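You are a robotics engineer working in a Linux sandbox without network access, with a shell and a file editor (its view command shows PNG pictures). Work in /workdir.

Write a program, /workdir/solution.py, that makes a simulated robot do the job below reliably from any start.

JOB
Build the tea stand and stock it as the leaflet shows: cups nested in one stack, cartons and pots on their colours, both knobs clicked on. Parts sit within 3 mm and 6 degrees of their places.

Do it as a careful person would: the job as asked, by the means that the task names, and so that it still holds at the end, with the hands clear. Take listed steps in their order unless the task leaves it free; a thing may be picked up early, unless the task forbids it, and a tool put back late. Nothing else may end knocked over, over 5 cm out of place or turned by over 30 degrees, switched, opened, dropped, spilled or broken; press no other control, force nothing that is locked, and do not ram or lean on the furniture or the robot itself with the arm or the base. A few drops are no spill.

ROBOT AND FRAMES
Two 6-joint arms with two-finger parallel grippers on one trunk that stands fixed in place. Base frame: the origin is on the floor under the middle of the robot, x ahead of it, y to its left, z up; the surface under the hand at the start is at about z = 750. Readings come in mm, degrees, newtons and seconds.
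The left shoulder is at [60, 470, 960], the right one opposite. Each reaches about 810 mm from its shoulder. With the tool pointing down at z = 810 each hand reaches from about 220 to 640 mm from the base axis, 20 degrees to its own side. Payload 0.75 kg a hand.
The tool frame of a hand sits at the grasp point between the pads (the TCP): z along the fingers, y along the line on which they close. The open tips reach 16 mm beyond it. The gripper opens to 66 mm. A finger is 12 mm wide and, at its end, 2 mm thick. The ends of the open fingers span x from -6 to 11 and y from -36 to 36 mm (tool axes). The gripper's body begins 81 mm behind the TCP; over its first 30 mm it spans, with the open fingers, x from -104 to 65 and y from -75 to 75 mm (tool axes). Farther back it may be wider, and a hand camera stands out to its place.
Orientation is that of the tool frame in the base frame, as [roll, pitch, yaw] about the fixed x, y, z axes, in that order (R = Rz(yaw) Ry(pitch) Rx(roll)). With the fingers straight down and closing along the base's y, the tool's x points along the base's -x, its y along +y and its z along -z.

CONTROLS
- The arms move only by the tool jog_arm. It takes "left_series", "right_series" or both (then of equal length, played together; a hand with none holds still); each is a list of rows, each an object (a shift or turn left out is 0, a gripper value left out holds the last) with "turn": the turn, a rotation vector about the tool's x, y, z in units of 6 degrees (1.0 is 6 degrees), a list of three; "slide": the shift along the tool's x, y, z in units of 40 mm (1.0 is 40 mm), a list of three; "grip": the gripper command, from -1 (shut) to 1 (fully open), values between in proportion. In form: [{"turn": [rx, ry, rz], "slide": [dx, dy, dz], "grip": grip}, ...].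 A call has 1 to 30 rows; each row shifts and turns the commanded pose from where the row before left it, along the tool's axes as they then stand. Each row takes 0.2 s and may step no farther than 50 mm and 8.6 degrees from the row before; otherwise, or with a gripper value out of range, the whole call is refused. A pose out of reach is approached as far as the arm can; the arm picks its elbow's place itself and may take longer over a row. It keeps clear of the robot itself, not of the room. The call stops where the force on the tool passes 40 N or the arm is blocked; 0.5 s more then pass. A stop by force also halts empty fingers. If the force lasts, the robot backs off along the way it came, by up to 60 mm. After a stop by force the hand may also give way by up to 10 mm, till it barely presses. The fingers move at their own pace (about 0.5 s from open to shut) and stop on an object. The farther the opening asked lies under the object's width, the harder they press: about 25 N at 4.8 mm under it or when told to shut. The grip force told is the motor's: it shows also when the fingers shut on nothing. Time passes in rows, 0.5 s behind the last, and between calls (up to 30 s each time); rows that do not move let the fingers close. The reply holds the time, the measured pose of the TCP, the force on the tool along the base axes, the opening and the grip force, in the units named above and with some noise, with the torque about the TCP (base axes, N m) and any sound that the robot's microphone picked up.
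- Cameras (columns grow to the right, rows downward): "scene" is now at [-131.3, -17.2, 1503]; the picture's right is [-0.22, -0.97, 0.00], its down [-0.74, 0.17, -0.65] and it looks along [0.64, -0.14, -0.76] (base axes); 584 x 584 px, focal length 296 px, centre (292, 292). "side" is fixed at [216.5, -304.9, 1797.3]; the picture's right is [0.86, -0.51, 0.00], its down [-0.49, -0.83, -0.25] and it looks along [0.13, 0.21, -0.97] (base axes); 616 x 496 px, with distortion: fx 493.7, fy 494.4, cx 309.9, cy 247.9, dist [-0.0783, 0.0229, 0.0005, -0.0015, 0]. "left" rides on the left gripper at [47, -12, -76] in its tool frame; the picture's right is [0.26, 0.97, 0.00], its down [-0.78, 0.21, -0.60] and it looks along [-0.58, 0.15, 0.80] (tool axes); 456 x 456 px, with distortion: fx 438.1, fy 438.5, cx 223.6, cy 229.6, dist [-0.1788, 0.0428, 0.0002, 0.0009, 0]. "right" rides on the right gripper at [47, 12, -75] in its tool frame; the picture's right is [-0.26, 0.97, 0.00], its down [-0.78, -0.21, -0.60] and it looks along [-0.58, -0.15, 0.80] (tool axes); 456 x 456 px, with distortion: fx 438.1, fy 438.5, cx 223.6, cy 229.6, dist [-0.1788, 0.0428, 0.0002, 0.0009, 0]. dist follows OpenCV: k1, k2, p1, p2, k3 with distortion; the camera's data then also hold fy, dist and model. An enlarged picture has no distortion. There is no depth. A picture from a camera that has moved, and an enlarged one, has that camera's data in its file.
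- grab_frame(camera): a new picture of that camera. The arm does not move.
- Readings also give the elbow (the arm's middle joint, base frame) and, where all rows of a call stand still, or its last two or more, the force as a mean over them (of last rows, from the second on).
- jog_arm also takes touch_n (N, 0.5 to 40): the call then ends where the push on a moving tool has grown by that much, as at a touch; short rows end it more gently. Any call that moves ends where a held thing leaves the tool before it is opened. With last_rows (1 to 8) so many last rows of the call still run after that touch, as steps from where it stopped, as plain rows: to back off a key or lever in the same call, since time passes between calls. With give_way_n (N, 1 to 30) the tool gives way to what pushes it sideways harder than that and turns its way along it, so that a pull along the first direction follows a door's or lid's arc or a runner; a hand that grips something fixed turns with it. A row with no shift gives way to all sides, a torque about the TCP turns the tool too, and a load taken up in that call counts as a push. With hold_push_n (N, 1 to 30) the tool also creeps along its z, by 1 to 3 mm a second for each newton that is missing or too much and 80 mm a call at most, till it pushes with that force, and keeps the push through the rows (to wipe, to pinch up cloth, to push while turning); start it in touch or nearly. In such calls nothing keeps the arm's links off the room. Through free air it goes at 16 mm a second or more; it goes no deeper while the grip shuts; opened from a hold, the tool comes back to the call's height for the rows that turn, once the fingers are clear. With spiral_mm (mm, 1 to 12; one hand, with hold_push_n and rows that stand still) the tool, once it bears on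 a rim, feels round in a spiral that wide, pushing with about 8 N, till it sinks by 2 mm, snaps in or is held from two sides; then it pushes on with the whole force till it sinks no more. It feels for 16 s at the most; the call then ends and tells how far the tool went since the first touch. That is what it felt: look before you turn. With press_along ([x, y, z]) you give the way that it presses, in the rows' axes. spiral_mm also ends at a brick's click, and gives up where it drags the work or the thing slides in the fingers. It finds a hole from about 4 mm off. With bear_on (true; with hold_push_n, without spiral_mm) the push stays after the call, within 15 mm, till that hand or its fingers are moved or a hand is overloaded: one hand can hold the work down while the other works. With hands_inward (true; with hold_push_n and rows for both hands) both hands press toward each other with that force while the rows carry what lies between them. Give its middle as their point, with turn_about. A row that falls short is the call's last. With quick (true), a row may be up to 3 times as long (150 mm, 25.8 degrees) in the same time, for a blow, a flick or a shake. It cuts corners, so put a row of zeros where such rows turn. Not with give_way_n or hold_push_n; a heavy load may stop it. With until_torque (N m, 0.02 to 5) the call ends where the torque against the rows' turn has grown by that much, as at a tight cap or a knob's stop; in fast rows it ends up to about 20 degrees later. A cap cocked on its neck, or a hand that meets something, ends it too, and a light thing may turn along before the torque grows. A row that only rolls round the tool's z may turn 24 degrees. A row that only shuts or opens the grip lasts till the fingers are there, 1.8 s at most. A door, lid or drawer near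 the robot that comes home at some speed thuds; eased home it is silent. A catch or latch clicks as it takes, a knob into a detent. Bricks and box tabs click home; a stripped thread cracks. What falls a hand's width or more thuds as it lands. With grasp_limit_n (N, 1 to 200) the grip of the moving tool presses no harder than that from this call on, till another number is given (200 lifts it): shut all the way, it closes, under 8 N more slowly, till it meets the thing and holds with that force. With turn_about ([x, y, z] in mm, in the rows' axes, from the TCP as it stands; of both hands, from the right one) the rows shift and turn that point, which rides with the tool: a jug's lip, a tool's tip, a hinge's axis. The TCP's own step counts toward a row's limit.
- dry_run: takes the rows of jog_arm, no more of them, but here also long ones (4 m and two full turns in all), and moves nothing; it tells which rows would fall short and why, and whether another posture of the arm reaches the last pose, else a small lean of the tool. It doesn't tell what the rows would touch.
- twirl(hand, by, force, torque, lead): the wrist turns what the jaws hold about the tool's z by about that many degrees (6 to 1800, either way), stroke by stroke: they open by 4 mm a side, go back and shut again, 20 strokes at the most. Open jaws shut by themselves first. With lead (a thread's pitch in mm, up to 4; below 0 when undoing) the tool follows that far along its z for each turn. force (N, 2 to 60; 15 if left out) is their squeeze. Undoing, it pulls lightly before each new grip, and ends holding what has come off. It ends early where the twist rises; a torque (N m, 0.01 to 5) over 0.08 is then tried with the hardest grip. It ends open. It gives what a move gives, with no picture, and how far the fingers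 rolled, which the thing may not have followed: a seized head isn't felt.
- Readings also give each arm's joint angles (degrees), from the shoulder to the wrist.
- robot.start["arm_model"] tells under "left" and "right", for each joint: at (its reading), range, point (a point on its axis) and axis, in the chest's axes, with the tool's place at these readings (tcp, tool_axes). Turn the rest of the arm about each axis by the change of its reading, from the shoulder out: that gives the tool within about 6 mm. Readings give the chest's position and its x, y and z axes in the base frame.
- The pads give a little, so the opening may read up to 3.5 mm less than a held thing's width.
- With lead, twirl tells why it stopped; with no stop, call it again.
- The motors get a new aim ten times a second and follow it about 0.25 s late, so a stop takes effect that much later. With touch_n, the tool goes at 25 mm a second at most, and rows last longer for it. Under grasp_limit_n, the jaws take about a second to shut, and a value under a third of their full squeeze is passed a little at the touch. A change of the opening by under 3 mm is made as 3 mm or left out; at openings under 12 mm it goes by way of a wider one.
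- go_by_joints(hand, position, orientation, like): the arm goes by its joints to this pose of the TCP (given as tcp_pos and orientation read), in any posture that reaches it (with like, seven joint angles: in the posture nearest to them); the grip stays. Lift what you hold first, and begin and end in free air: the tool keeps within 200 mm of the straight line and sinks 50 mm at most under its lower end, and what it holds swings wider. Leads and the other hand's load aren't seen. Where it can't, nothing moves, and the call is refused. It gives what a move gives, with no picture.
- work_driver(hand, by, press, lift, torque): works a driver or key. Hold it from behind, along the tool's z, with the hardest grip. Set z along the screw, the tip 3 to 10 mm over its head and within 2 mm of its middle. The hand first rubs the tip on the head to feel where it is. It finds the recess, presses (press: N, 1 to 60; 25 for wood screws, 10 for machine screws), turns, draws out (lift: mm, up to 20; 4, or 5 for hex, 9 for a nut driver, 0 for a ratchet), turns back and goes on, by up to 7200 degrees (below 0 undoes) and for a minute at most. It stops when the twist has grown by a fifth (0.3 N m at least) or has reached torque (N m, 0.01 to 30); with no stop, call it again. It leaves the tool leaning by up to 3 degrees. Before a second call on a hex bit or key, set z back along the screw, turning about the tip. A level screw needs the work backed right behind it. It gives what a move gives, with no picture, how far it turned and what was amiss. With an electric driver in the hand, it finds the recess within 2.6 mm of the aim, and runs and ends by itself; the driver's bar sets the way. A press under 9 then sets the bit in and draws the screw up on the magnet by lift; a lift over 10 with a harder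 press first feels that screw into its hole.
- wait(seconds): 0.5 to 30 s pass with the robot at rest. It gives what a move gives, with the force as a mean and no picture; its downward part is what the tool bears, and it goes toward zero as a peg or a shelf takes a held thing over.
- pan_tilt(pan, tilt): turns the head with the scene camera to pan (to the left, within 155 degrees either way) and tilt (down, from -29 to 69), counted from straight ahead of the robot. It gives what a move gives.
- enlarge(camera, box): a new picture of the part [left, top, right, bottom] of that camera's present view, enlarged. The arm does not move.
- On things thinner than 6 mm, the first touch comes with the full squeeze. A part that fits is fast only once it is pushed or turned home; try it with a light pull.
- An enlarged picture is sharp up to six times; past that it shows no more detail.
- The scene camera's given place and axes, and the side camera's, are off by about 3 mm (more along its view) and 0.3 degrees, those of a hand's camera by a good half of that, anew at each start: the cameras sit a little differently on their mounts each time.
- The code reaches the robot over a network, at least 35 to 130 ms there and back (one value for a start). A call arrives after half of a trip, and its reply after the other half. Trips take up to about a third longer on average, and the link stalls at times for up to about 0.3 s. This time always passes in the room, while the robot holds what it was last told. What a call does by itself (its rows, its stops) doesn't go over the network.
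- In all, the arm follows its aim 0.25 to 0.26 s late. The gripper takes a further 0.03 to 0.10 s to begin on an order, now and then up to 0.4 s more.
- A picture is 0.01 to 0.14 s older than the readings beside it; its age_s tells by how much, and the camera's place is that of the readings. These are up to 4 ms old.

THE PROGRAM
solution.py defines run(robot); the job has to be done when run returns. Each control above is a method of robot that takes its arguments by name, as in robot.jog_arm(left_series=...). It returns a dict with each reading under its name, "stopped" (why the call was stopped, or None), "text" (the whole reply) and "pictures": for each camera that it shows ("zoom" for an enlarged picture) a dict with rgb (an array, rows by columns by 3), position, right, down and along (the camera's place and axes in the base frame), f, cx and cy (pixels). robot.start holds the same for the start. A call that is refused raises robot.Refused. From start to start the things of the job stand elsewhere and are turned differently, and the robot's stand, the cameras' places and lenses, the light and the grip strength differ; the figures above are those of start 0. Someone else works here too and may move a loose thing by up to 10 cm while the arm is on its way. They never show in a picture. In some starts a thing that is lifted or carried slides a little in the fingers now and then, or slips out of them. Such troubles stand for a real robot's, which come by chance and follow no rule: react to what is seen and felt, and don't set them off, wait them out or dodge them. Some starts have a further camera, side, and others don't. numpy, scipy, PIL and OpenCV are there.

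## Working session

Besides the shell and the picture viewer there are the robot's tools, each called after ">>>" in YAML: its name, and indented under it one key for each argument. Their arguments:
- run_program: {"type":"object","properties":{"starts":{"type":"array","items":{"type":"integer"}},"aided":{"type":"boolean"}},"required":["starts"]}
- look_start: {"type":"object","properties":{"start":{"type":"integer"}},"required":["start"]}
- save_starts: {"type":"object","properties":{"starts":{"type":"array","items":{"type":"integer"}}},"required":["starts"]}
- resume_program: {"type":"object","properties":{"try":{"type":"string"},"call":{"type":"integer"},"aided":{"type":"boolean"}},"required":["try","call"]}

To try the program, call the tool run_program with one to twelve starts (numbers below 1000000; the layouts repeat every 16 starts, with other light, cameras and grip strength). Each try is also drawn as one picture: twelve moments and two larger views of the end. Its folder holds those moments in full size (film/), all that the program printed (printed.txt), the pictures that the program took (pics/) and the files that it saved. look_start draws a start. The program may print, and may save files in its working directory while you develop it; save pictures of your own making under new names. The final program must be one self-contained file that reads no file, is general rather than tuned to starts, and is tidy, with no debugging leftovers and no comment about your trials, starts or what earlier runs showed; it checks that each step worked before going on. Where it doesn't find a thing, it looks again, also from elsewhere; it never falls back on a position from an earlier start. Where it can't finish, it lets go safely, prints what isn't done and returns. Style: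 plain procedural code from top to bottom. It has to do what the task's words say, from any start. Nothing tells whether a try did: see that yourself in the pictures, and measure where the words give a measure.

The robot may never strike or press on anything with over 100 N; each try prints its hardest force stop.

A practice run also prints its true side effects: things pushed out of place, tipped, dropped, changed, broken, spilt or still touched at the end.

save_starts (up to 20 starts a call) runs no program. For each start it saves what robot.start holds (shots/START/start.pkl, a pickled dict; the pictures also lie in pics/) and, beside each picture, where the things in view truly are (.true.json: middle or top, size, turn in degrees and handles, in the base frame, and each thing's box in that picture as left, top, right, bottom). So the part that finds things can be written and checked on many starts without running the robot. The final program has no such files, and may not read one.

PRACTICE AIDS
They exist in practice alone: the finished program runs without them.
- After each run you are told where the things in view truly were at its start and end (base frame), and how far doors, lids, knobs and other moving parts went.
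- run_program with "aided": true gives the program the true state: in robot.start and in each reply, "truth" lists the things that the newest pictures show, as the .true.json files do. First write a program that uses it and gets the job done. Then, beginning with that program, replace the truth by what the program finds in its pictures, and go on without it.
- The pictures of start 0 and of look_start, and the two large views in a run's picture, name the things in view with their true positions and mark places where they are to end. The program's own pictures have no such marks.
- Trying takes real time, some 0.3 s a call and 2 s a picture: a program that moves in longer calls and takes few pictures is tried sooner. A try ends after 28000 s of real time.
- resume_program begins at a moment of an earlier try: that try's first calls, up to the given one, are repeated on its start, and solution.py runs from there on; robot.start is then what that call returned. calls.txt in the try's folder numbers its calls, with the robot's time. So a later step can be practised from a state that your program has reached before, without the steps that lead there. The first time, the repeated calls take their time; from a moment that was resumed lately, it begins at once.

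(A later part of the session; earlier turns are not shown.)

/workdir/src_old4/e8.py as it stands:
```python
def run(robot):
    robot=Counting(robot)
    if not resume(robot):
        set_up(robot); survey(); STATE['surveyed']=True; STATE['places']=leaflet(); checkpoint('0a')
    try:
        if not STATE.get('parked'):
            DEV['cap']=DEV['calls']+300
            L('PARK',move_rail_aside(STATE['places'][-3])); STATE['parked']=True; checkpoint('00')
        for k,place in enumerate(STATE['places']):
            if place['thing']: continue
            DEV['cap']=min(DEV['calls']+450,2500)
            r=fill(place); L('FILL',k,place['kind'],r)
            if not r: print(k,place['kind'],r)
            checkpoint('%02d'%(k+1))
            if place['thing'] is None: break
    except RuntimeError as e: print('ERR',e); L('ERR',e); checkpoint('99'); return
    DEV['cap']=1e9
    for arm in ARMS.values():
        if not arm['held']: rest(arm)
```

```bash
cd /workdir; cat src/70_handle.py
```

```text
# ---------------------------------------------------------------- fine moves
# The joints' friction is steady only while they keep turning one way. So the tool comes down to its goal without
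# ever rising, and the light wrist makes up for what it strays to the side.

def views_of(arm, points):
    """Enlarged views of the points by the scene camera and the resting hand, and the view of this hand."""
    cameras = ["scene"] + ([other(arm)["name"]] if other(arm)["resting"] else [])
    return [take(camera, points) for camera in cameras] + [take(arm["name"])]


def look(arm, points):
    return observe(views_of(arm, points))


def surroundings(thing, T, margin=25):
    low, high = thing["shape"]["low"] - margin, thing["shape"]["high"] + margin
    return around(T, *zip(low, high))


def vertical(arm, height):
    """The turns of the joints that raise or lower the tool, with what their friction first takes up."""
    tool = where(arm["tool"])
    sunk = np.clip((slack(arm) - SLACK_UP) / (SLACK_DOWN - SLACK_UP), 0, 1)
    way = np.clip(joints_toward(arm, shifted(tool, np.sign(height) * UP)) / 0.04, -1, 1)
    backlash = sunk if height > 0 else max(0.8 - sunk, 0)
    return joints_toward(arm, shifted(tool, height * UP)) + backlash * FRICTION * way


def leverage(arm, point):
    """How far a point of the tool moves, in world axes, for a degree of each joint."""
    gear = arm["flange"]["gear"]
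    return where(arm["tool"])[:3, :3] @ (gear[:3] + np.radians(np.cross(gear[3:].T, point)).T)


def sideways(arm, point, shift, yaw):
    """The turns of the joints, those of the wrist above all, that shift a point of the tool and turn it about the vertical."""
    tool, gear = where(arm["tool"]), arm["flange"]["gear"]
    fine = shift * min(1, 2.5 / max(norm(shift), 1e-6))
    J = np.vstack([leverage(arm, point), tool[2, :3] @ gear[3:]])
    return AGILITY * (J.T @ np.linalg.solve(J * AGILITY @ J.T, np.r_[fine, yaw])) + joints_toward(arm, shifted(tool, shift - fine))


def align(arm, goal, tolerance):
    """Turns the tool as in the goal and brings it over the goal, at its present height."""
    for _ in range(4):
        tool = where(arm["tool"])
        over = shifted(goal, (tool[2, 3] - goal[2, 3]) * UP)
        miss = difference(tool, over)
        if norm(miss[3:]) < tolerance and norm(miss[:3]) < 2.5:
            break
        turn_joints(arm, joints_toward(arm, over))


def descend(arm, point, goal, least=3.0, most=30.0, press=5.0, leeway=0.0, exact=np.inf):
    """Lowers the tool in ever smaller steps till a point of it is as in the goal pose, and as exactly as asked.

    Returns False where it comes to bear on something."""
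    last, waits = None, 0
    for _ in range(45):
        tool = where(arm["tool"])
        error = apply(goal, point) - apply(tool, point)
        aside = error * (1, 1, 0) * max(0, 1 - leeway / max(norm(error[:2]), 1e-6))
        down = error[2] < -0.6
        if not down and norm(aside) < exact + 0.06 * waits:
            return True
        waits += not down
        yaw = turn_vector(goal[:3, :3] @ tool[:3, :3].T)[2]
        drop = max(error[2], min(-least, 0.45 * error[2]), -most) if down else 0
        shift = (0.55 if drop < -5 else 0.75) * aside + (0 if last is None else 0.2 * (aside - last))
        by = sideways(arm, point, shift, 0.5 * np.sign(yaw) * max(abs(yaw) - 0.08 - leeway / 2, 0))
        last = aside
        if turn_joints(arm, by + (vertical(arm, min(drop, -1.3)) if down else 0)) or push(arm) > press:
            return False
    return False


def rub(arm, point, goal):
    """Slides a point of the tool that bears lightly on a rim to and fro across its goal. Returns whether it sinks in."""
    top, aim = apply(where(arm["tool"]), point)[2], arm["aim"]
    for _ in range(6):
        tool = where(arm["tool"])
        toward = unit((apply(goal, point) - apply(tool, point)) * (1, 1, 0))
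        yaw = turn_vector(goal[:3, :3] @ tool[:3, :3].T)[2]
        ease = joints_toward(arm, shifted(tool, 0.5 * (push(arm) - 2.5) * UP))
        if turn_joints(arm, sideways(arm, point, 1.1 * toward, 0.5 * yaw) + ease):
            break
        if apply(where(arm["tool"]), point)[2] < top - 2:
            return True
    jog(arm, [aim])
    return False


def rise(arm, height):
    """Lifts the tool straight up by about that much, or as far as the arm reaches."""
    top = where(arm["tool"])[2, 3] + height
    for _ in range(4):
        lack = top - where(arm["tool"])[2, 3]
        if lack < 3:
            break
        by = joints_toward(arm, tool_at(arm, raised(arm, arm["q"], lack + max(push(arm), 0)))) + vertical(arm, 0.01)
        turn_joints(arm, by, 10)


def relax(arm):
    """Takes the push out of the arm, so that the hand does not sink."""
    if push(arm) > 1.3:
        turn_joints(arm, joints_toward(arm, shifted(where(arm["tool"]), (0.85 * push(arm) + 1.5) * UP)))


# ---------------------------------------------------------------- taking hold and letting go

def holds(arm):
    return arm["held"] is not None and arm["opening"] > arm["grasp"]["width"] - (8 if arm["grasp"]["width"] > 12 else 4.2)


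def attach(arm, thing, grasp):
    """Lets a thing ride with the hand that has shut on it, squared up between the pads."""
    T = inverse(where(arm["tool"])) @ where(thing)
    pad = apply(inverse(T), PAD)
    if not thing["shape"]["round"]:
        R = turn(np.degrees(np.cross(T[:3, :3] @ grasp["T"][:3, 1], (0, 1, 0)))) @ T[:3, :3]
        T = pose(PAD - R @ pad, R)
    T[1, 3] -= apply(T, apply(grasp["T"], PAD))[1]
    rolled = abs(grasp["roll"] * T[:3, 0])
    put(arm["grip"], where(arm["tool"]), arm["tool"], np.r_[0.8, 0.25 + 0.04 * norm(rolled), 0.8, (0.5, 1.0, 0.5) + 0.3 * rolled])
    put(thing, where(arm["tool"]) @ T, arm["grip"], np.full(6, 0.05))
    arm.update(held=thing, grasp=grasp)


def let_go(arm, carrier):
    """Opens the hand and takes it up."""
    thing, grasp = arm["held"], arm["grasp"]
    relax(arm)
    put(thing, where(thing), carrier, (0.8, 0.8, 0.8, 1, 1, 0.5))
    arm["held"], thing["shape"]["stretch"][1] = None, 1
    set_opening(arm, grasp["width"] + RELEASE)
    rise(arm, grasp["depth"] + 15)


def loosen_touched(thing):
    """Allows for a thing having pushed the base, and the parts on it that it touches."""
    base, points = THINGS["base"], apply(where(thing), skin(thing["shape"]))
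    loosen(base, (1.5, 1.5, 0, 0, 0, 0.5))
    for near in known_things():
        if near["on"] is base and distance_to(near["shape"], where(near), points).min() < 4:
            loosen(near, (0.5, 0.5, 0.3, 0.7, 0.2 if near["kind"] in ("wall", "rail") else 0.7, 0.1))


def look_held(arm, place=None, touched=False):
    """Looks at what the hand holds, which may have slid and turned, and at its place. Returns whether it is seen in the hand."""
    thing, grip = arm["held"], arm["grip"]
    if not holds(arm):
        return False
    loosen(grip, (0.3, 0.1, 0.3, 0.2, 0.4, 0.2))
    if touched:
        loosen(grip, (0.7, 0.3, 0.7, 0.5, 1.5, 0.3))
        loosen_touched(thing)
    views = views_of(arm, np.vstack([surroundings(thing, where(f)) for f in (place or thing, thing)]))
    down = unit(-where(arm["tool"])[2, :3] * (1, 0, 1))
    rolled = arm["grasp"]["roll"] * (inverse(where(arm["tool"])) @ where(thing))[:3, 0]
    slips = [(slide, (0, pivot, 0)) for slide in (0, 5, 10, 15, -5) for pivot in (0, -7, 7)]
    slips += [(slide, share * rolled) for slide in (0, 4) for share in (0.5, 1) if rolled.any()]
    guesses = [pose(PAD + slide * down, turn(spin)) @ pose(-PAD) @ grip["T"] for slide, spin in slips]
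    share = observe_anew(views, thing, grip, guesses, (3, 0.4, 3, 1.5, 4, 0.7))
    if place:
        follow(place)
    return holds(arm) and share >= SEEN


def pick(arm, thing, plan):
    """Takes a thing from where it stands. Returns whether it is seen in the hand."""
    grasp = plan["grasp"]
    put(thing, plan["start"], thing["on"], (1.2, 1.2, 0.3, 0.3, 0.3, 0.1 if thing["shape"]["round"] else 1.2))
    arm["resting"] = False
    set_opening(arm, grasp["opening"])
    if not travel(arm, shifted(where(thing) @ grasp["T"], (grasp["depth"] + HOVER) * UP)):
        return False
    for height in (grasp["depth"] + 4, 0):
        groups = look(arm, surroundings(thing, where(thing)))
        thing["known"] = agreement(groups, thing)[0] > 0.4
        if forget_moved(groups) or not thing["known"]:
            rise(arm, 50)
            return False
        if height:
            align(arm, where(thing) @ grasp["T"], 1.0)
        if not descend(arm, PAD, shifted(where(thing) @ grasp["T"], height * UP), least=3 if height else 2, exact=1.0):
            rise(arm, grasp["depth"] + HOVER)
            return False
    set_opening(arm, CUP_GRIP - 1.2 * len(thing["failed"]) if thing["kind"] == "cup" else 0)
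    attach(arm, thing, grasp)
    if arm["opening"] > grasp["width"] + 1.2:
        let_go(arm, plan["carrier"])
        return False
    rise(arm, 40)
    if thing["kind"] == "cup":
        loosen(arm["grip"], (3, 0.5, 2, 1, 3, 0))
    return look_held(arm)


# ---------------------------------------------------------------- putting things in their places
# A place is a frame with "gates": the heights above it at which the thing has to be exactly over it.

def hand_pose(arm, T):
    """The pose of the tool that brings what it holds to T."""
    return T @ inverse(where(arm["held"])) @ where(arm["tool"])


def foot_of(arm):
    """The foot of what the hand holds, in the tool's axes."""
    return (inverse(where(arm["tool"])) @ where(arm["held"]))[:3, 3]


def lower_held(arm, place, offset, **options):
    """Lowers the foot of what the hand holds to a point in the axes of its place."""
    return descend(arm, foot_of(arm), hand_pose(arm, where(place) @ pose(offset)), **options)


def height_in(thing, place):
    return where(thing)[2, 3] - where(place)[2, 3]


def follow(place):
    """Moves a place over the tops of the parts that carry it."""
    things = [below["thing"] for below in place["below"]]
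    tops = [apply(inverse(where(place["on"])) @ where(thing), thing["shape"]["height"] * UP) for thing in things]
    if tops:
        place["T"] = pose((*np.mean(tops, axis=0)[:2], place["T"][2, 3]), place["T"][:3, :3])
    if len(tops) == 2:
        x, y, _ = (tops[1] - tops[0]) @ place["T"][:3, :3]
        place["T"] = place["T"] @ flat(0, 0, 0, np.degrees(np.arctan(y / x)))


def lodged(thing, place):
    """Whether all of a thing's foot is so far down in its place that it stays there when it is let go."""
    corners = thing["shape"]["corners"]
    foot = apply(inverse(where(place)) @ where(thing), corners[corners[:, 2] < 0.1])
    return -5 < foot[:, 2].max() < place["lodge"] and norm(foot[:, :2].mean(0)) < place["lodge"]


def enter(arm, place, aside):
    """Lowers what the hand holds through the gates of its place till it is down or bears on something."""
    thing = arm["held"]
    for number, gate in enumerate(place["gates"]):
        leeway = 0.4 * number
        if height_in(thing, place) > gate + 15:
            if not lower_held(arm, place, (*aside, gate + 9), leeway=leeway) or not look_held(arm, place):
                return
        if height_in(thing, place) > gate - 4:
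            lower_held(arm, place, (*aside, gate + 2.5), least=1.5, press=3, leeway=leeway, exact=0.6)
            if not (lower_held(arm, place, (*aside, gate - 4.5), least=1.5, most=2.5, press=2.5, leeway=leeway)
                    or height_in(thing, place) < gate + 2 and rub(arm, foot_of(arm), hand_pose(arm, where(place) @ pose((*aside, 0))))):
                return
    lower_held(arm, place, (0, 0, -1), least=2.5, most=6 if place["gates"] else 20, press=3.5, leeway=1.2)


def seat(arm, place):
    """Takes what the hand holds to its place. Returns whether it is seen to be down in it."""
    thing, first_gate = arm["held"], max(place["gates"], default=0)
    clear = max(entry_height(thing, where(place), relief()) - 10, first_gate)
    if not travel(arm, hand_pose(arm, shifted(where(place), (clear + HOVER) * UP))) or not look_held(arm, place):
        return False
    for aside in PECKS:
        if height_in(thing, place) > clear + 12:
            align(arm, hand_pose(arm, where(place)), 0.5)
            if clear > first_gate + 10:
                lower_held(arm, place, (0, 0, clear + 3), exact=1.0)
        enter(arm, place, aside)
        relax(arm)
        if not look_held(arm, place, True):
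            return False
        if lodged(thing, place):
            return True
        height, turned = height_in(thing, place), norm(difference(where(place), where(thing))[3:5])
        if place["kind"] in PLATES and height < first_gate - 6:
            continue        # drawn up out of their slots, it would take the walls along
        if place["kind"] == "wall" and height < first_gate - 1.5 and rub(arm, foot_of(arm), hand_pose(arm, where(place))):
            continue
        gate = min([gate for gate in place["gates"] if gate > height - 5], default=height)
        loosen_touched(thing)
        rise(arm, (gate + 9 if turned < 2 else clear + HOVER) - height)
        if not look_held(arm, place):
            return False
    return False


def tamp(arm, thing):
    """Pushes a knob or a cup that has just been let go down with the fingertips, a knob till it snaps on."""
    set_opening(arm, CUP_WIDTH if thing["kind"] == "cup" else 0)
    look(arm, surroundings(thing, where(thing)))
    tool, points = where(arm["tool"]), finger_points(arm["opening"])
    heights = apply(tool, points)[:, 2]
    tip = np.mean(points[heights < heights.min() + 1.5], axis=0) * (1, 0, 1)
    on_top = shifted(tool, apply(where(thing), thing["shape"]["height"] * UP) - apply(tool, tip))
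    if descend(arm, tip, shifted(on_top, 6 * UP), exact=1.0):
        descend(arm, tip, shifted(on_top, -15 * UP), least=2, most=2.5, press=3, leeway=0.5)
        more, aim = -1.5 * np.degrees(np.degrees(leverage(arm, tip)[2] / 1000) / STIFFNESS), arm["aim"]
        snaps = sum(t["snapped"] for t in THINGS.values())
        for _ in range(7 if thing["kind"] == "knob" else 0):
            if STATE["snaps"] > snaps or arm["force"] > 28 or turn_joints(arm, more):
                break
        jog(arm, [aim])
    loosen_touched(thing)
    rise(arm, 25)
```

```bash
cd /workdir; cat src/80_job.py src/wrap.py src/e8.py
```

```text
# ---------------------------------------------------------------- the job

def tray_point(arm, point):
    """A point in the tray's axes, with x counted toward this arm's side."""
    return apply(where(THINGS["tray"]), np.multiply(point, (-arm["side"], 1, 1)))


def go_and_see(arm, eye, target):
    T = viewpoint(arm, eye, target)
    arm["resting"] = False
    if T is None or not travel(arm, T):
        return []
    view = take(arm["name"])
    return [frozen(view)] if observe([view]) else []


def rest(arm):
    """Takes a hand aside, to where its camera sees the stand."""
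    if not arm["resting"]:
        set_opening(arm, 66)
        go_and_see(arm, tray_point(arm, (470, -150, 330)), apply(where(THINGS["base"]), (0, 0, 50)))
        arm["resting"] = True


def search_table():
    """Looks from all sides for the loose things that are not known."""
    views = []
    for arm in ARMS.values():
        rest(other(arm))
        for eye, target in SURVEY_LOOKS:
            views += go_and_see(arm, tray_point(arm, eye), tray_point(arm, target))
        rest(arm)
    scene = table_views()
    forget_moved(observe(scene))
    views += [frozen(view) for view in scene]
    for view in views:
        explain(view)
    for kinds in 2 * (("cup",), CARTONS, POTS, ("knob",), ("rail",)):
        for thing in THINGS.values():
            if thing["kind"] in kinds and not thing["known"]:
                find(thing, views)


def survey():
    """Finds all parts, and the errors of both arms. Returns whether the kit was found."""
    for arm in ARMS.values():
        travel(arm, tool_pose((300, arm["side"] * 520, 1080), -UP, (-1, 0, 0)))
    if not find_kit():
        return False
    for arm in ARMS.values():
        for eye, target in SURVEY_LOOKS:
            T = viewpoint(arm, tray_point(arm, eye), tray_point(arm, target))
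            if T is not None and travel(arm, T) and calibrate(arm) > 0.6:
                break
        else:
            return False
        rest(arm)
    search_table()
    return True


def set_up(robot):
    start = robot.start
    STATE.update(robot=robot, wide=start["pictures"])
    STATE["scene"] = frame(np.eye(4), frame(stated_pose(start["pictures"]["scene"])), (3, 3, 5, 0.3, 0.3, 0.3))
    for hand in ("left", "right"):
        set_up_arm(start, hand)
    note_reply(start)
    set_up_things()


def leaflet():
    """The places on the stand, in the order in which they are filled."""
    base, places = THINGS["base"], []
    way, floor = np.sign(base["T"][0, 0]), DECK - RECESS_DEPTH

    def add(kind, T, gates, lodge=4.5, below=()):
        places.append(frame(T, base, kind=kind, nominal=T, gates=gates, lodge=lodge, below=below, thing=None))

    for side in (way, -way):
        add("wall", flat(0, side * WALL_Y, DECK - GROOVE_DEPTH), (GROOVE_DEPTH,))
    for side in (-way, way):
        add("divider", flat(side * DIVIDER_X, 0, DECK, 90), (48, 23.5), 15)
    for colour in CARTONS[::int(way)] + POTS[::int(way)]:
        add(colour, flat(POCKET_X[colour], 0, floor, 90), (RECESS_DEPTH,))
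    add("cup", flat(CUP_X, 0, floor), (RECESS_DEPTH,))
    for number in range(1, 5):
        add("cup", flat(CUP_X, 0, floor + number * CUP_PITCH), (), 14, places[-1:])
    for side in (-way, way):
        add("panel", flat(side * PANEL_X, 0, DECK, 90), (48, 23.5), 15)
    panels = places[-2:]
    add("rail", flat(0, 0, DECK + 135), (22,), 12, panels)
    for panel in panels[::-1]:
        add("knob", flat(panel["T"][0, 3], 0, DECK + 145), (12,), 6, [panel])
    return places


def sits(thing, place):
    """Whether a thing is where its place is, well within what the job allows."""
    misses = np.array([difference(T, where(thing)) for T in twins(thing, where(THINGS["base"]) @ place["nominal"])])
    return bool((norm(misses[:, :3], axis=1) < 2.7).any() and norm(misses[:, 3:5], axis=1).min() < 4.5
                and (thing["shape"]["round"] or abs(misses[:, 5]).min() < 4.5))


def stop_at(thing, T):
    """A place on the table at which a thing is set down for a while."""
    tray = THINGS["tray"]
    return frame(inverse(where(tray)) @ T, tray, kind="stop", below=(),
                 gates=(11,) if thing["kind"] in PLATES else (), lodge=20 if thing["kind"] == "rail" else 7)


def relay(thing, land, sources, targets):
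    """The plan that brings a thing to a free place from which it can be taken on to its own, or None."""
    plan = plan_relay(thing, sources, targets, land)
    return plan and dict(plan, cost=plan["cost"] + (10 if thing["kind"] == "wall" else 2), thing=thing, place=stop_at(thing, plan["end"]))


def choose(place):
    """The thing and the plan by which a place is best filled, or a thing is brought nearer to it."""
    things = [t for t in known_things() if t["kind"] == place["kind"] and not t["done"]]
    things = [t for t in things if t["on"] is THINGS["base"]] or things
    ends = [sites_for(thing, where(place)) for thing in things]
    plans = [dict(plan, thing=thing, place=place) for thing, (_, *sites) in zip(things, ends) if (plan := plan_direct(*sites))]
    for thing, sites in zip(things, ends):
        if min((plan["cost"] for plan in plans), default=np.inf) > 6 and (plan := relay(thing, *sites)):
            plans.append(plan)
    return min(plans, key=lambda plan: plan["cost"], default=None)


def look_after(arm, thing, place):
    """Finds how a thing stands that has been let go at a place."""
    put(thing, where(place), place["on"], (1, 1, 0.6, 0.8, 0.8, 1))
    loosen(THINGS["base"], (1, 1, 0, 0, 0, 0.3))
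    views = views_of(arm, surroundings(thing, where(place)))
    guesses = [thing["T"] @ pose((0, 0, z), turn(lean)) for z in (2, 8) for lean in ((0, 0, 0), (6, 0, 0), (-6, 0, 0), (0, 6, 0), (0, -6, 0))]
    thing["known"] = observe_anew(views, thing, thing, guesses, (4, 4, 3, 3, 3, 3)) >= SEEN or thing["snapped"]


def set_back(arm, taken_at):
    """Lowers what the hand holds to where the tool was when it took it."""
    clear = entry_height(arm["held"], taken_at @ inverse(where(arm["tool"])) @ where(arm["held"]), relief())
    travel(arm, shifted(taken_at, (clear + HOVER) * UP))
    align(arm, taken_at, 1.0)
    descend(arm, foot_of(arm), taken_at, least=2, most=15, press=3.5)


def home(thing, place):
    """Whether a thing that has been let go needs no more pushing."""
    if place["kind"] == "knob":
        thing["snapped"] = thing["snapped"] or STATE["snaps"] > sum(t["snapped"] for t in THINGS.values())
        return thing["snapped"]
    return place["kind"] != "cup" or height_in(thing, place) < 1.8


def carry(plan):
    """Takes a thing to the end of its plan, or else back to where it was, and lets it go. Returns whether it is seen at the end."""
    arm, thing, place = plan["arm"], plan["thing"], plan["place"]
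    place["T"] = inverse(where(place["on"])) @ plan["end"]
    follow(place)
    rest(other(arm))
    plan["carrier"] = thing["on"]
    origin = stop_at(thing, plan["start"]) if thing["on"] is THINGS["tray"] else place
    if not (pick(arm, thing, plan) and seat(arm, place)):
        if thing["known"]:
            thing["failed"].append((plan["start"] @ plan["grasp"]["T"])[:3, :3])
        place = origin
        if holds(arm) and not (look_held(arm) and seat(arm, place)) and holds(arm):
            set_back(arm, hand_pose(arm, where(place)))
    if not holds(arm):
        if arm["held"]:
            let_go(arm, THINGS["tray"])
            thing["known"] = False
        return False
    let_go(arm, place["on"])
    look_after(arm, thing, place)
    for _ in range(3):
        if thing["known"] and lodged(thing, place) and not home(thing, place):
            tamp(arm, thing)
            home(thing, place)
            look_after(arm, thing, place)
    return thing["known"] and place is plan["place"]


def fill(place):
    """Brings a part to its place. Returns whether it sits there."""
    for _ in range(7):
        if len(known_things()) < len(THINGS):
            search_table()
        plan = choose(place)
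        if plan and carry(plan) and plan["place"] is place:
            thing = plan["thing"]
            if thing["snapped"] or (lodged(thing, place) if place["kind"] == "cup" else place["kind"] != "knob" and sits(thing, place)):
                thing["done"], place["thing"] = True, thing
                return True
    return False


def move_rail_aside(place):
    """Takes the rail from behind the base while the hands can still reach it there."""
    rail = THINGS["rail"]
    for _ in range(3):
        if len(known_things()) < len(THINGS):
            search_table()
        plan = rail["known"] and relay(rail, *sites_for(rail, where(place)))
        if not plan or carry(plan):
            return


def report(places):
    """Looks at the stand from both sides and from above, and prints what is not done."""
    base = THINGS["base"]
    observe([take(camera, around(where(base), (-170, 170), (-70, 70), (0, 200))) for camera in ("scene", *ARMS)])
    for place in places:
        if place["thing"] is None:
            print("Not done: the place of the %s at %s on the base is not filled." % (place["kind"], place["nominal"][:3, 3].round()))
        elif not sits(place["thing"], place):
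            print("In doubt: the %s is not seen exactly in its place." % place["thing"]["name"])


def run(robot):
    set_up(robot)
    places = []
    try:
        if survey():
            places = leaflet()
            move_rail_aside(next(place for place in places if place["kind"] == "rail"))
            for place in places:
                if not fill(place):
                    break
        else:
            print("Not done: the kit was not found, and nothing was moved.")
    except robot.Refused as refusal:
        print("The robot refused a call:", refusal)
    for arm in ARMS.values():
        if arm["held"]:
            descend(arm, foot_of(arm), shifted(where(arm["tool"]), -400 * UP), most=10, press=3)
            let_go(arm, THINGS["tray"])
    if places:
        for arm in ARMS.values():
            rest(arm)
        report(places)


# ======================================== development only
import pickle,time,os,glob,functools
np.set_printoptions(precision=2,suppress=True,linewidth=200)
DEV=dict(n=0,calls=0,log=None,pics=True,truth={},moves=[])
def L(*a):
    if DEV['log'] is None: DEV['log']=open('log.txt','w')
    print('[%d t%.0f c%.0f]'%(DEV['calls'],STATE.get('reply',{}).get('time_s',0),time.process_time()),*a,file=DEV['log'],flush=True)
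class Counting:
    def __init__(s,r): s.r=r; s.start=r.start; s.Refused=r.Refused
    def __getattr__(s,k):
        f=getattr(s.r,k)
        def g(**kw):
            DEV['calls']+=1
            if DEV['calls']>DEV.get('cap',1e9): DEV['cap']=1e9; raise RuntimeError('call cap')
            r=f(**kw)
            snd=[l for l in r.get('text','').split('\n') if any(w in l.lower() for w in ('sound','heard','click','thud'))]
            if snd: L('SOUND',snd,[(a,b) for a,b in r.items() if 'sound' in a])
            if k=='enlarge' and DEV['calls']<12: L('KEYS',list(r))
            if r.get('truth'): DEV['truth']=r['truth']
            return r
        return g
def draw(view,groups):
    im=view['rgb'].astype(np.float32); gain=230/np.percentile(im[::4,::4],98)
    im=(255*np.clip(im*gain/255,0,1)**.85).astype(np.uint8)
    for g in groups:
        if g['view'] is view:
            for p,ok in zip(g['pixels'],g['good']):
                cv2.circle(im,tuple(np.round((p-.5)*16).astype(int).tolist()),14,(0,255,0) if ok else (255,0,255),-1,cv2.LINE_AA,4)
    return cv2.resize(im,(520,520),interpolation=cv2.INTER_AREA) if im.shape[0]>520 else cv2.copyMakeBorder(im,0,520-im.shape[0],0,520-im.shape[1],0)
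def rel(t,to=None):
    D=inverse(where(THINGS['base']) if to is None else to)@where(t); return np.r_[D[:3,3],turn_vector(D[:3,:3])]
def at():
    a=DEV.get('arm'); p=DEV.get('place')
    return rel(a['held'],where(p)) if a and p and a['held'] else ''
_observe=observe
def observe(views,things=None):
    if DEV.get('in'): return _observe(views,things)
    DEV['in']=True
    before={h:where(a['tool']) for h,a in ARMS.items()}; held={h:inverse(before[h])@where(a['held']) for h,a in ARMS.items() if a['held']}
    B=where(THINGS['base']); a0=at(); snapshot('s%03d.pkl'%(DEV['n']+1),[v['camera'] for v in views])
    try: G=_observe(views,things)
    finally: DEV['in']=False
    DEV['n']+=1
    if DEV['pics']: cv2.imwrite('v%03d.jpg'%DEV['n'],np.hstack([draw(v,G) for v in views])[...,::-1])
    h=views[-1]['camera']; txt=''
    if h in ARMS:
        txt='corr %.1f'%norm(difference(before[h],where(ARMS[h]['tool']))[:3])
        if h in held:
            sl=difference(held[h],inverse(where(ARMS[h]['tool']))@where(ARMS[h]['held']))
            txt+=' %s %s %.2f%s at %s'%('slip' if norm(sl[:3])<2.5 and norm(sl[3:])<3 else 'SLIDE',sl.round(1),agreement(G,ARMS[h]['held'])[0],[agreement(G,ARMS[h]['held'],v)[1] for v in views],at())
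    db=difference(B,where(THINGS['base']))
    if norm(db)>1: txt+=' base %s'%db.round(1)
    poor=[(t['name'],round(s,2),round(n/max(s,.01))) for t in known_things() for s,n in [agreement(G,t)] if s<.5 and sum(len(g['good']) for g in G if g['thing'] is t)>15]
    L('look',DEV['n'],' '.join('%s%.2f'%(v['camera'][0],agreement(G,view=v)[0]) for v in views),txt,'POOR %s'%str(poor).replace('np.float64','') if poor else '')
    return G
_jog=jog
def jog(arm,aims,stride=30.0,**o):
    a=arm['aim']; b=where(arm['tool']); q0=arm['q']; r=_jog(arm,aims,stride,**o); T=where(arm['tool'])
    print(DEV['calls'],arm['name'][0],*np.r_[arm['q'],arm['q']-q0,solve_joints(arm,inverse(arm['shoulder'])@arm['aim'])+arm['flange']['total']-arm['q']].round(2),file=DEV.setdefault('jl',open('joints.txt','a')),flush=True)
    L('    jog',arm['name'][0],len(aims),'d',(aims[-1][:3,3]-a[:3,3]).round(1),'mv',(T[:3,3]-b[:3,3]).round(1),'off',(arm['reading'][:3,3]-arm['aim'][:3,3]).round(1),'w',arm['opening'],'g',STATE['reply'][arm['name']+'_finger_force'],'s %.1f'%slack(arm),'F',np.round(STATE['reply'][arm['name']+'_contact_force']).astype(int),'STOP '+r if r else '',at())
    return r
def logged(name,before=None,after=None):
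    f=globals()[name]
    def g(*a,**k):
        if before: before(*a,**k)
        r=f(*a,**k)
        if after: after(r,*a,**k)
        return r
    globals()[name]=g
def describe(p):
    if p is None: return None
    G=p['grasp']['T']
    return '%s %s cost %.1f at %s w%d along %s%s'%(p['thing']['name'],p['arm']['name'],p['cost'],apply(G,PAD).round(),p['grasp']['width'],(p['start']@G)[:3,2],' RELAY %s'%p['place']['T'][:3,3] if p['place']['on'] is THINGS['tray'] else '')
logged('choose',None,lambda r,p,*a:L('PLAN',p['kind'],describe(r)))
logged('pick',lambda *a:DEV.update(place=None),lambda r,arm,t,p:L('PICK',t['name'],r,arm['opening']))
logged('seat',lambda arm,p:DEV.update(arm=arm,place=p),lambda r,arm,p:L('SEAT',r))
logged('enter',None,lambda r,*a:L(' ENTER',a[-1],at()))
logged('lower_held',None,lambda r,arm,p,h,**k:L('  lower',round(float(h[2]),1),r,at()))
logged('let_go',lambda *a:L('  release',at()))
logged('tamp',lambda arm,t:L('  TAMP',t['name'],rel(t,where(DEV['place']))))
logged('look_after',None,lambda r,arm,t,p:L('  AFTER',t['known'],rel(t,where(p))))
logged('calibrate',None,lambda r,arm:L('CALIB',arm['name'],round(r,2),difference(arm['mount'],arm['camera']['T'])))
logged('set_back',lambda *a:L('SETBACK'))
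logged('attach',lambda arm,t,g:L('  grasp off',(where(arm['tool'])[:3,3]-(where(t)@g['T'])[:3,3]).round(1),'w',arm['opening']))
logged('relay',None,lambda r,*a:L(' relay',describe(r)))
logged('carry',None,lambda r,*a:L('CARRY',r))
logged('rub',None,lambda r,*a:L('  RUB',r,at()))
logged('forget_moved',None,lambda r,*a:r and L('MOVED',[n for n,t in THINGS.items() if not t['known']]))
logged('travel',None,lambda r,arm,g:r or L('TRAVEL FAILED',difference(where(arm['tool']),g)))
logged('sits',None,lambda r,t,p:L('SITS',t['name'],r,rel(t,where(p))))
logged('search_table',None,lambda r,*a:L('SEARCH missing',[n for n,t in THINGS.items() if not t['known']]))
def snapshot(name,*more):
    "light copy of the state, without shapes"
    S={k:v for k,v in STATE.items() if k not in('robot','wide','reply')}; S['covariance']=S['covariance'].astype(np.float32) if more else S['covariance']
    if not more: S.update(wide=STATE['wide'],reply=STATE['reply'])
    bodies=list(THINGS.values())+[b for a in ARMS.values() for b in bodies_of(a)]; shapes=[b['shape'] for b in bodies]
    for b in bodies: b['shape']={'stretch':b['shape']['stretch']}
    try: pickle.dump((S,FRAMES,ARMS,THINGS,DEV['calls'])+more,open(name,'wb'))
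    finally:
        for b,s in zip(bodies,shapes): b['shape']=s
def checkpoint(tag):
    note_reply(STATE['robot'].wait(seconds=.5))
    snapshot('cp_%s.pkl'%tag)
    L('CHECKPOINT',tag)
def resume(robot):
    "state saved at the moment that robot.start shows, or False"
    if robot.start['time_s']<1: return False
    S,F,A,T,calls=pickle.load(open('/workdir/runs/%s/cp_%s.pkl'%RESUME,'rb'))
    STATE.update(S); FRAMES[:]=F; ARMS.update(A); THINGS.update(T); DEV['calls']=calls
    for th in THINGS.values(): th['shape']=dict(SHAPES[th['kind']],stretch=th['shape'].get('stretch',np.ones(3))); th['play']=EDGE_PLAY.get(th['kind'],.1)
    for a in ARMS.values():
        for b,s in zip(bodies_of(a),FINGER_SHAPES+[palm_shape(a['side']),UPPER_ARM,FOREARM]): b['shape']=s
    old=STATE['places']; new=_leaflet()
    for o,n in zip(old,new): o.update({k:v for k,v in n.items() if k not in('thing','below')})
    STATE['robot']=robot
    return True
_run=run; _fill=fill
SKIP=()
def fill(place):
    k=[p is place for p in STATE['places']].index(True)
    if place['thing'] or place['kind'] in SKIP: return True
    if k==0: checkpoint('00')
    DEV['cap']=min(DEV['calls']+450,2600)
    r=_fill(place); L('FILL',k,place['kind'],r); DEV['cap']=1e9
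    checkpoint('%02d'%(k+1))
    return r or place['kind'] in CARTONS+POTS+('knob',)
_leaflet=leaflet
def leaflet():
    STATE['places']=_leaflet(); return STATE['places']
def run(robot):
    robot=Counting(robot)
    try:
        if robot.start['time_s']<1: return _run(robot)
        resume(robot)
        for place in STATE['places']:
            if not fill(place): break
        for arm in ARMS.values(): rest(arm)
        report(STATE['places'])
    except RuntimeError as e: print('ERR',e); L('ERR',e); checkpoint('99')
```

```bash
cd /workdir; cat src/50_look.py src/45_path.py
```

```text
# ---------------------------------------------------------------- looking

def take(camera, points=None):
    """A view of a camera: the whole picture, or enlarged so that it just shows the given points."""
    eye, wide = (STATE["scene"] if camera == "scene" else ARMS[camera]["camera"]), STATE["wide"][camera]
    size = np.array(wide["rgb"].shape[1::-1])
    if points is not None:
        X = apply(inverse(where(eye)), points)
        pixels = project(wide, X[X[:, 2] > 20])
    if points is None or not len(pixels) or np.ptp(pixels, axis=0).max() > 0.8 * size.min():
        reply = STATE["robot"].grab_frame(camera=camera)
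    else:
        half = max(np.ptp(pixels, axis=0).max() / 2, size.min() / 11.5)
        middle = np.clip((pixels.min(0) + pixels.max(0)) / 2, half, size - half)
        box = np.r_[np.ceil(middle - half), np.floor(middle + half)].astype(int).tolist()
        reply = STATE["robot"].enlarge(camera=camera, box=box)
    picture = reply["pictures"].get("zoom") or reply["pictures"][camera]
    if "left_tcp_pos" in reply:
        note_reply(reply)
    if camera == "scene":
        eye["on"]["T"] = stated_pose(picture)
    return dict(picture, frame=eye, camera=camera, robot=[body for arm in ARMS.values() for body in bodies_of(arm)])


def frozen(view):
    """A view that stays of use after the robot has moved on."""
    tray = THINGS["tray"]
    return dict(view, frame=frame(inverse(where(tray)) @ where(view["frame"]), tray),
                robot=[frame(where(body), shape=body["shape"]) for body in view["robot"]])


def around(T, x, y, z):
    """The corners of a box in the axes of a pose."""
    return apply(T, list(itertools.product(x, y, z)))


def observe(views, things=None):
    """Fits the known things and the arms to views taken together, unless the fit turns out a bad one."""
    things = known_things() if things is None else things
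    for thing in things:
        loosen(thing, (0.08, 0.08, 0.03, 0.02, 0.02, 0.03))
    fingers = [finger for view in views if view["camera"] in ARMS and "dist" in view for finger in ARMS[view["camera"]]["fingers"]]
    memory = remember()
    groups = fit(views, things + fingers)
    judged = [g for g in groups if g["thing"]["slot"] is not None]
    bad = [view for view in views if agreement(judged, view=view)[0] < 0.35]
    if bad:
        restore(memory)
        rest = [view for view in views if not any(view is b for b in bad)]
        return observe(rest, things) if rest else []
    return groups


def observe_anew(views, thing, f, guesses, sigmas):
    """Observes, and if the thing's edges agree poorly, tries other poses of the frame that carries it.

    Returns the share of its edges that are found in the end. A fit that finds few of them is not kept."""
    before, found = remember(), []
    share, count = agreement(observe(views), thing)
    if share > 0.6:
        return share
    after = remember()
    for T in guesses:
        restore(before)
        f["T"] = T
        loosen(f, sigmas)
        found.append((agreement(fit(views, [thing]), thing)[1], f["T"]))
    most, T = max(found, key=lambda item: item[0])
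    restore(after)
    if most > 1.4 * count + 10:
        restore(before)
        f["T"] = T
        loosen(f, np.minimum(sigmas, 1))
        share = agreement(observe(views), thing)[0]
    if share < SEEN:
        restore(before)
        observe(views, [t for t in known_things() if t is not thing])
    return share


def forget_moved(groups):
    """Forgets the loose things that the groups should show and do not. Returns whether there were any."""
    loose = [t for t in known_things() if t["on"] is THINGS["tray"] and t["kind"] != "base"]
    moved = [t for t in loose if sum(len(g["good"]) for g in groups if g["thing"] is t) > 40 and agreement(groups, t)[0] < 0.25]
    for thing in moved:
        thing["known"] = False
    return bool(moved)


# ---------------------------------------------------------------- finding things anywhere on the table

def likeness(logs, colours):
    """How well log colours fit expected ones, from 0 to 1, whatever the shading."""
    gap = logs - colours
    shade, slack = gap.mean(-1), 0.09 + 0.35 * colours.std(-1)
    return np.exp(-0.5 * (3 * gap.var(-1) / slack ** 2 + (np.maximum(abs(shade) - 0.3, 0) / 0.3) ** 2))


def explain(view, thing=None):
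    """Adds coarse cells to a view: their log colours without the cast, how far known things explain them, and their depth.

    With a thing, only the cells that show this newly found thing are renewed."""
    C, things = where(view["frame"]), known_things()
    if thing is None:
        logs = np.log(cv2.resize(view["rgb"], None, fx=1 / CELL, fy=1 / CELL, interpolation=cv2.INTER_AREA) + np.float32(DARK))
        pixels = (np.mgrid[:logs.shape[0], :logs.shape[1]][::-1].reshape(2, -1).T + 0.5) * CELL
        view["rays"] = sight(view, pixels) @ C[:3, :3].T
    depth, owner, colour = cast([(b["shape"], where(b)) for b in ([thing] if thing else things + view["robot"])], C[:3, 3], view["rays"])
    if thing is None:
        gap = logs.reshape(-1, 3) - colour
        teal = np.isfinite(gap[:, 0]) & (colour @ (-1, 0, 1) > 0.25)
        casts = [np.median(gap[part], axis=0) for part in (teal, np.isfinite(gap[:, 0]) & ~teal) if part.sum() > 100]
        view["logs"] = logs - np.float32(np.mean(casts, axis=0) if casts else 0)
        robot = (owner >= len(things)).reshape(logs.shape[:2]).astype(np.uint8)
        view["depth"] = np.where(cv2.dilate(robot, np.ones((5, 5))), 0, depth.reshape(robot.shape)).astype(np.float32)
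        explained = np.nan_to_num(likeness(view["logs"], colour.reshape(logs.shape)), nan=0.7)
        view["explained"] = cv2.dilate(explained.astype(np.float32), np.ones((2, 2)))
    else:
        nearer = depth.reshape(view["depth"].shape) < view["depth"]
        view["depth"][nearer] = depth[nearer.ravel()]
        view["explained"][nearer] = 1


def evidence(view, body):
    """For each cell, how much it speaks for an unknown thing of this shape's colours (up to 1) or against it."""
    match = np.max([likeness(view["logs"], np.log(np.multiply(c, 0.8) + DARK)) for c in body["colours"]], axis=0)
    return ((0.15 + 0.85 * match) * (1 - view["explained"]) - 0.3 * (1 - match) * view["explained"]).astype(np.float32)


def candidates(thing, views, resting, yaws, pitch=4.0):
    """Poses on the tray's plane at which a thing would fill unexplained patches of its colour, with their scores."""
    xs, ys = np.arange(-520, 520, pitch), np.arange(-250, 220, pitch)
    tray, body = where(THINGS["tray"]), thing["shape"]
    levels = np.linspace(0, min(apply(resting, body["corners"])[:, 2].max(), body["height"]), 9)[1::2]
    reach = np.arange(-int(body["radius"] / pitch) - 4, int(body["radius"] / pitch) + 5) * pitch
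    grid = apply(tray, np.stack(np.meshgrid(xs, ys, levels), -1).reshape(-1, 3))
    total, seen = np.zeros((2, len(ys), len(xs) * len(levels)), np.float32)
    for view in views:
        X = apply(inverse(where(view["frame"])), grid).astype(np.float32)
        X[:, 2] = np.maximum(X[:, 2], 1)
        pixels = project(view, X).reshape(len(ys), -1, 2)
        weight = (read_pixels(view["depth"], pixels / CELL) > norm(X, axis=1).reshape(seen.shape) - 8) & in_picture(view, pixels)
        total += weight * read_pixels(evidence(view, body), pixels / CELL)
        seen += weight
    layers = (total / (seen + 0.5)).reshape(len(ys), len(xs), -1)
    scores = np.zeros((len(yaws), len(ys), len(xs)))
    for (turned, yaw), (layer, z) in itertools.product(enumerate(yaws), enumerate(levels)):
        gap = distance_to(body, flat(0, 0, 0, yaw) @ resting, np.dstack(np.meshgrid(reach, reach, z)).reshape(-1, 3))
        inside, outside = gap < 1, (gap > 5) & (gap < 13)
        for image, area, weight in ((layers[..., layer], inside, 1), (np.maximum(layers[..., layer], 0), outside, -0.7)):
            kernel = area.reshape(len(reach), -1) / max(area.sum(), 1)
            scores[turned] += weight * cv2.filter2D(image, -1, kernel) / len(levels)
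    best, turned = scores.max(0), scores.argmax(0)
    found = []
    for row, column in np.argwhere((best == cv2.dilate(best, np.ones((7, 7)))) & (best > 0.08)):
        x, y = xs[column], ys[row]
        floor = 0 if abs(x) < 372 and -190 < y < 130 else TABLE_Z - TRAY_Z
        found.append((best[row, column], tray @ flat(x, y, floor, yaws[turned[row, column]]) @ resting))
    return sorted(found, key=lambda item: -item[0])


def try_pose(thing, T, sigmas, views):
    """Fits a thing from a guessed pose. Returns the share of its edges that the views then show, and their number."""
    put(thing, T, THINGS["tray"], sigmas)
    thing["known"] = True
    return agreement(fit(views, [thing]), thing)


def find(thing, views):
    """Looks in explained views for a thing that stands anywhere on the table. Returns whether it is known now."""
    thing["known"] = False
    yaws = [0] if thing["shape"]["round"] else np.arange(0, 180, 12)
    memory, best, merit = remember(), None, 0.0
    for score, T in candidates(thing, views, np.eye(4), yaws)[:4]:
        if score > merit:
            share, count = try_pose(thing, T, (5, 5, 0.5, 0.2, 0.2, 0.2 if thing["shape"]["round"] else 8), views)
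            if share > 0.45 and count > 8 and score * share > merit:
                best, merit = remember(), score * share
            restore(memory)
    if best:
        restore(best)
        for view in views:
            explain(view, thing)
    return thing["known"]


# ---------------------------------------------------------------- the first survey

def tray_in(view):
    """The pose of the tray by the outline of its colour, or None."""
    logs = np.log(cv2.GaussianBlur(view["rgb"], (0, 0), 1) + np.float32(DARK))
    teal = (logs[..., 1] - logs[..., 0] > 0.25) & (logs[..., 2] - logs[..., 0] > 0.25) & (abs(logs[..., 2] - logs[..., 1]) < 0.35)
    teal = cv2.morphologyEx(teal.astype(np.uint8), cv2.MORPH_OPEN, np.ones((2, 2)), anchor=(0, 0))
    C = where(view["frame"])
    rays = sight(view, np.argwhere(teal)[:, ::-1] + 1.5) @ C[:3, :3].T
    rays = rays[rays[:, 2] < -0.1]
    points = (C[:2, 3] + rays[:, :2] * ((TRAY_Z + 3 - C[2, 3]) / rays[:, 2:])).astype(np.float32)
    for radius in (520, 450, 420) if len(points) > 200 else ():
        centre = np.percentile(points, (3, 97), axis=0).mean(0)
        points = points[norm(points - centre, axis=1) < radius]
        middle, (width, depth), angle = cv2.minAreaRect(points)
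        if abs(max(width, depth) - 744) < 50 and abs(min(width, depth) - 320) < 50:
            return flat(*middle, TRAY_Z, (angle if width > depth else angle + 90) % 180 - 180) @ pose((0, 30, 0))
    return None


def table_views():
    """Three enlarged views of the scene camera that cover the tray and the table round it."""
    tray = where(THINGS["tray"])
    return [take("scene", around(tray, (x - 150, x + 150), (-270, 160), (0, 60))) for x in (-270, 0, 270)]


def calibrate(arm):
    """Finds how a hand's camera sits on its mount, by the fingers' edges at two openings. Returns the share of them found."""
    views = []
    for opening in (20, 46):
        set_opening(arm, opening)
        views.append(dict(take(arm["name"]), robot=[dict(finger) for finger in arm["fingers"]]))
    memory, outcomes = remember(), []
    for shift in [(0, 0, 0), *itertools.product((-3, 3), repeat=3)]:
        restore(memory)
        arm["camera"]["T"] = pose(shift) @ arm["mount"]
        prior, drift = STATE["covariance"], np.zeros(len(STATE["covariance"]))
        for schedule in ((2.5, 1.5), (2.0, 1.3, 1.0, 0.8)):
            groups = [group for view in views for group in expected_edges(view, view["robot"])]
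            if groups and len(schedule) == 2:
                search(groups, prior, drift)
            if groups:
                STATE["covariance"] = refine(groups, prior, drift, schedule)
        outcomes.append((*agreement(groups), remember()))
    share, count, best = max(outcomes, key=lambda outcome: outcome[1])
    restore(best if share > 0.6 and count > 60 else memory)
    return share if count > 60 else 0.0


def set_up_things():
    for name, kind, _ in [("tray", "tray", None)] + PARTS:
        THINGS[name] = frame(np.eye(4), THINGS.get("tray"), np.ones(6), shape=dict(SHAPES[kind], stretch=np.ones(3)),
                             kind=kind, name=name, play=EDGE_PLAY.get(kind, 0.1), known=False, done=False, snapped=False, failed=[])


def find_kit():
    """Finds the tray, and the wooden parts in their holders. Returns the views of the table, if it has."""
    tray, base = THINGS["tray"], THINGS["base"]
    for head in (None, (0, 50), (-25, 50), (25, 50)):
        if head:
            note_reply(STATE["robot"].pan_tilt(pan=head[0], tilt=head[1]))
        T = tray_in(take("scene"))
        if T is None:
            continue
        put(tray, T, None, (8, 8, 0.1, 0.02, 0.02, 1.2))
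        tray["known"] = True
        holders = [THINGS[name] for name, _, home in PARTS if home is not None]
        for name, _, home in PARTS:
            if home is not None:
                put(THINGS[name], T @ home, tray, (0.8, 0.4, 0.1, 0.4, 0.05, 0.15))
                THINGS[name]["known"] = True
        views = table_views()
        if agreement(observe(views, holders))[0] < 0.5:
            continue
        memory, outcomes = remember(), []
        for yaw in (0, 180):
            share, count = try_pose(base, where(tray) @ flat(0, 0, 0, yaw), (15, 8, 0.1, 0.03, 0.03, 2.5), views)
            outcomes.append((share * count, share, remember()))
            restore(memory)
        _, share, memory = max(outcomes, key=lambda outcome: outcome[0])
        restore(memory)
        if share > 0.5:
            return views
    return []


# ---------------------------------------------------------------- room to move
# A relief holds the height of all that stands on the table, once for each margin by which that is widened.

def relief(without=None):
    heights = np.full(RELIEF_CELLS, TABLE_Z, np.float32)
    for thing in known_things():
        if thing is without or any(thing is arm["held"] for arm in ARMS.values()):
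            continue
        T = where(thing)
        for solid in thing["shape"]["solids"]:
            corners = apply(T, solid["corners"])
            cells = (corners[:, :2] - RELIEF_CORNER) / RELIEF_PITCH
            low, high = (np.clip(np.round(c), 0, RELIEF_CELLS).astype(int) for c in (cells.min(0) - 1, cells.max(0) + 2))
            if (high <= low).any():
                continue
            inside = np.zeros(high - low, np.uint8)
            cv2.fillConvexPoly(inside, cv2.convexHull(np.round(16 * (cells - low)[:, ::-1]).astype(np.int32)), 1, shift=4)
            x, y = np.ogrid[low[0]:high[0], low[1]:high[1]]
            x, y = x * RELIEF_PITCH + RELIEF_CORNER[0] - T[0, 3], y * RELIEF_PITCH + RELIEF_CORNER[1] - T[1, 3]
            top = np.full(inside.shape, corners[:, 2].max())
            for normal, offset in zip(solid["normals"] @ T[:3, :3].T, solid["offsets"]):
                if normal[2] > 0.3:
                    top = np.minimum(top, T[2, 3] + (offset - normal[0] * x - normal[1] * y) / normal[2])
            patch = heights[low[0]:high[0], low[1]:high[1]]
            np.maximum(patch, top * inside, out=patch, casting="unsafe")
    sizes = [2 * round(margin / RELIEF_PITCH) + 1 for margin in MARGINS]
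    return np.dstack([cv2.dilate(heights, cv2.getStructuringElement(cv2.MORPH_ELLIPSE, (size, size))) for size in sizes])


def wary_relief():
    """The relief, at least as high all over as the things whose places are not known."""
    tops = [TRAY_Z + THINGS[name]["shape"]["high"][2] for name, _, _ in PARTS if not THINGS[name]["known"]]
    return np.maximum(relief(), max(tops, default=TABLE_Z))


def height_over(land, points):
    """For each margin, how far the lowest of the points is above the relief."""
    cells = np.clip(((points[:, :2] - RELIEF_CORNER) / RELIEF_PITCH + 0.5).astype(int), 0, np.subtract(RELIEF_CELLS, 1))
    return (points[:, 2:] - land[cells[:, 0], cells[:, 1]]).min(0)


def room(land, points):
    """The gap that the points keep to all things, here and on the way straight up, as far as the largest margin."""
    return np.minimum(height_over(land, points), MARGINS).max()


def finger_points(opening):
    return np.vstack([skin(body) + (0, side * opening / 2, 0) for body, side in zip(FINGER_SHAPES, (1, -1))])


def arm_points(arm, q):
    """Points of the palm and the forearm in a posture."""
    _, _, housing, _, tool = (arm["stand"]["T"] @ link for link in links(arm, q))
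    return np.vstack([apply(tool, skin(arm["palm"]["shape"], 7)), apply(housing, skin(FOREARM, 14))])


def carried_points(arm):
    """Points of the fingers and of what they hold, in the tool's axes."""
    held = arm["held"]
    load = [apply(inverse(where(arm["tool"])) @ where(held), skin(held["shape"]))] if held else []
    return np.vstack([finger_points(arm["opening"])] + load)


def raised(arm, q, height):
    """The posture with the tool that much higher, and drawn toward the shoulder if it would be out of reach."""
    T = shifted(links(arm, q)[-1], height * UP)
    upper, fore, hand = arm["lengths"]
    wrist = T[:3, 3] - hand * T[:3, 2]
    reach_squared = upper ** 2 + fore ** 2 + 2 * upper * fore * np.cos(np.radians(min(q[2], LOW_JOINTS[2] + 6)))
    T[:2, 3] -= wrist[:2] * max(0, 1 - np.sqrt(max(reach_squared - wrist[2] ** 2, 1)) / norm(wrist[:2]))
    return solve_joints(arm, T)


def postures_between(a, b):
    count = int(np.ceil(max(abs(b - a) @ (0.5, 0.5, 0.3, 0.2, 0.2, 0.15), 1)))
    return list(np.linspace(a, b, count + 1)[1:])


def route(arm, goal, land):
    """Three legs of postures, up, across and down, that lead to the goal with the most room."""
    carried, start, found = carried_points(arm), arm["q"], []
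    wanted = SAFE_HEIGHT + (10 + 0.3 * abs(apply(arm["grasp"]["T"], PAD)[0]) if arm["held"] else 0)
    for height, extra in itertools.product((0, 30, 60, 100, 150, 200), (0, 80)):
        level = max(tool_at(arm, q)[2, 3] for q in (start, goal)) + height
        first, last = (raised(arm, q, min(level - tool_at(arm, q)[2, 3], 2 * height)) for q in (start, goal))
        first, last = (q if np.isfinite(strain(arm, q)) else end for q, end in ((first, start), (last, goal)))
        middle = raised(arm, (first + last) / 2, extra)
        if not np.isfinite(strain(arm, middle)):
            middle = (first + last) / 2
        legs = [postures_between(start, first), postures_between(first, middle) + postures_between(middle, last),
                postures_between(last, goal)]
        gaps = [[height_over(land, np.vstack([arm_points(arm, q), apply(tool_at(arm, q), carried)])) for q in leg[::2]]
                for leg in legs]
        lack = max(wanted - min(gap[-1] for gap in gaps[1]), 0) + 10 * max(-min(gap[0] for gap in gaps[0] + gaps[2]), 0)
        found.append((lack, legs))
        if lack == 0:
            break
    return min(found, key=lambda item: item[0])[1]


def travel(arm, goal):
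    """Takes the tool over all things to a true pose. Returns whether it got there."""
    q, land = joints_for(arm, goal), wary_relief()
    for _ in range(3):
        for leg in route(arm, q, land):
            aims = [shifted(aim_for(arm, posture), SAG * UP) for posture in leg]
            if norm(difference(arm["aim"], aims[-1])) > 4 and jog(arm, aims[(len(aims) - 1) % 3::3], 36):
                break
        miss = difference(where(arm["tool"]), goal)
        if norm(miss[:3]) < 25 and norm(miss[3:]) < 6:
            return True
        arm["aim"] = shifted(arm["reading"], SAG * UP)
    return False


def viewpoint(arm, eye, target):
    """An easy pose of the tool that has its camera at or near the eye, looking at the target."""
    land, found = wary_relief(), []
    homeward = unit((arm["stand"]["T"][:3, 3] - eye) * (1, 1, 0))
    for pull, roll in itertools.product(range(0, 250, 40), range(0, 360, 15)):
        position = eye + pull * homeward
        T = tool_pose(position, target - position, (0.1, 1, 0)) @ flat(0, 0, 0, roll) @ inverse(arm["camera"]["T"])
        q = joints_for(arm, T)
        found.append((strain(arm, q) + pull / 100 + (q[3] / 150) ** 2 + (q[5] / 150) ** 2, T, q))
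    for cost, T, q in sorted(found, key=lambda item: item[0]):
        points = np.vstack([arm_points(arm, q), apply(T, carried_points(arm))])
        if np.isfinite(cost) and height_over(land, points)[-1] > SAFE_HEIGHT:
            return T
    return None
```

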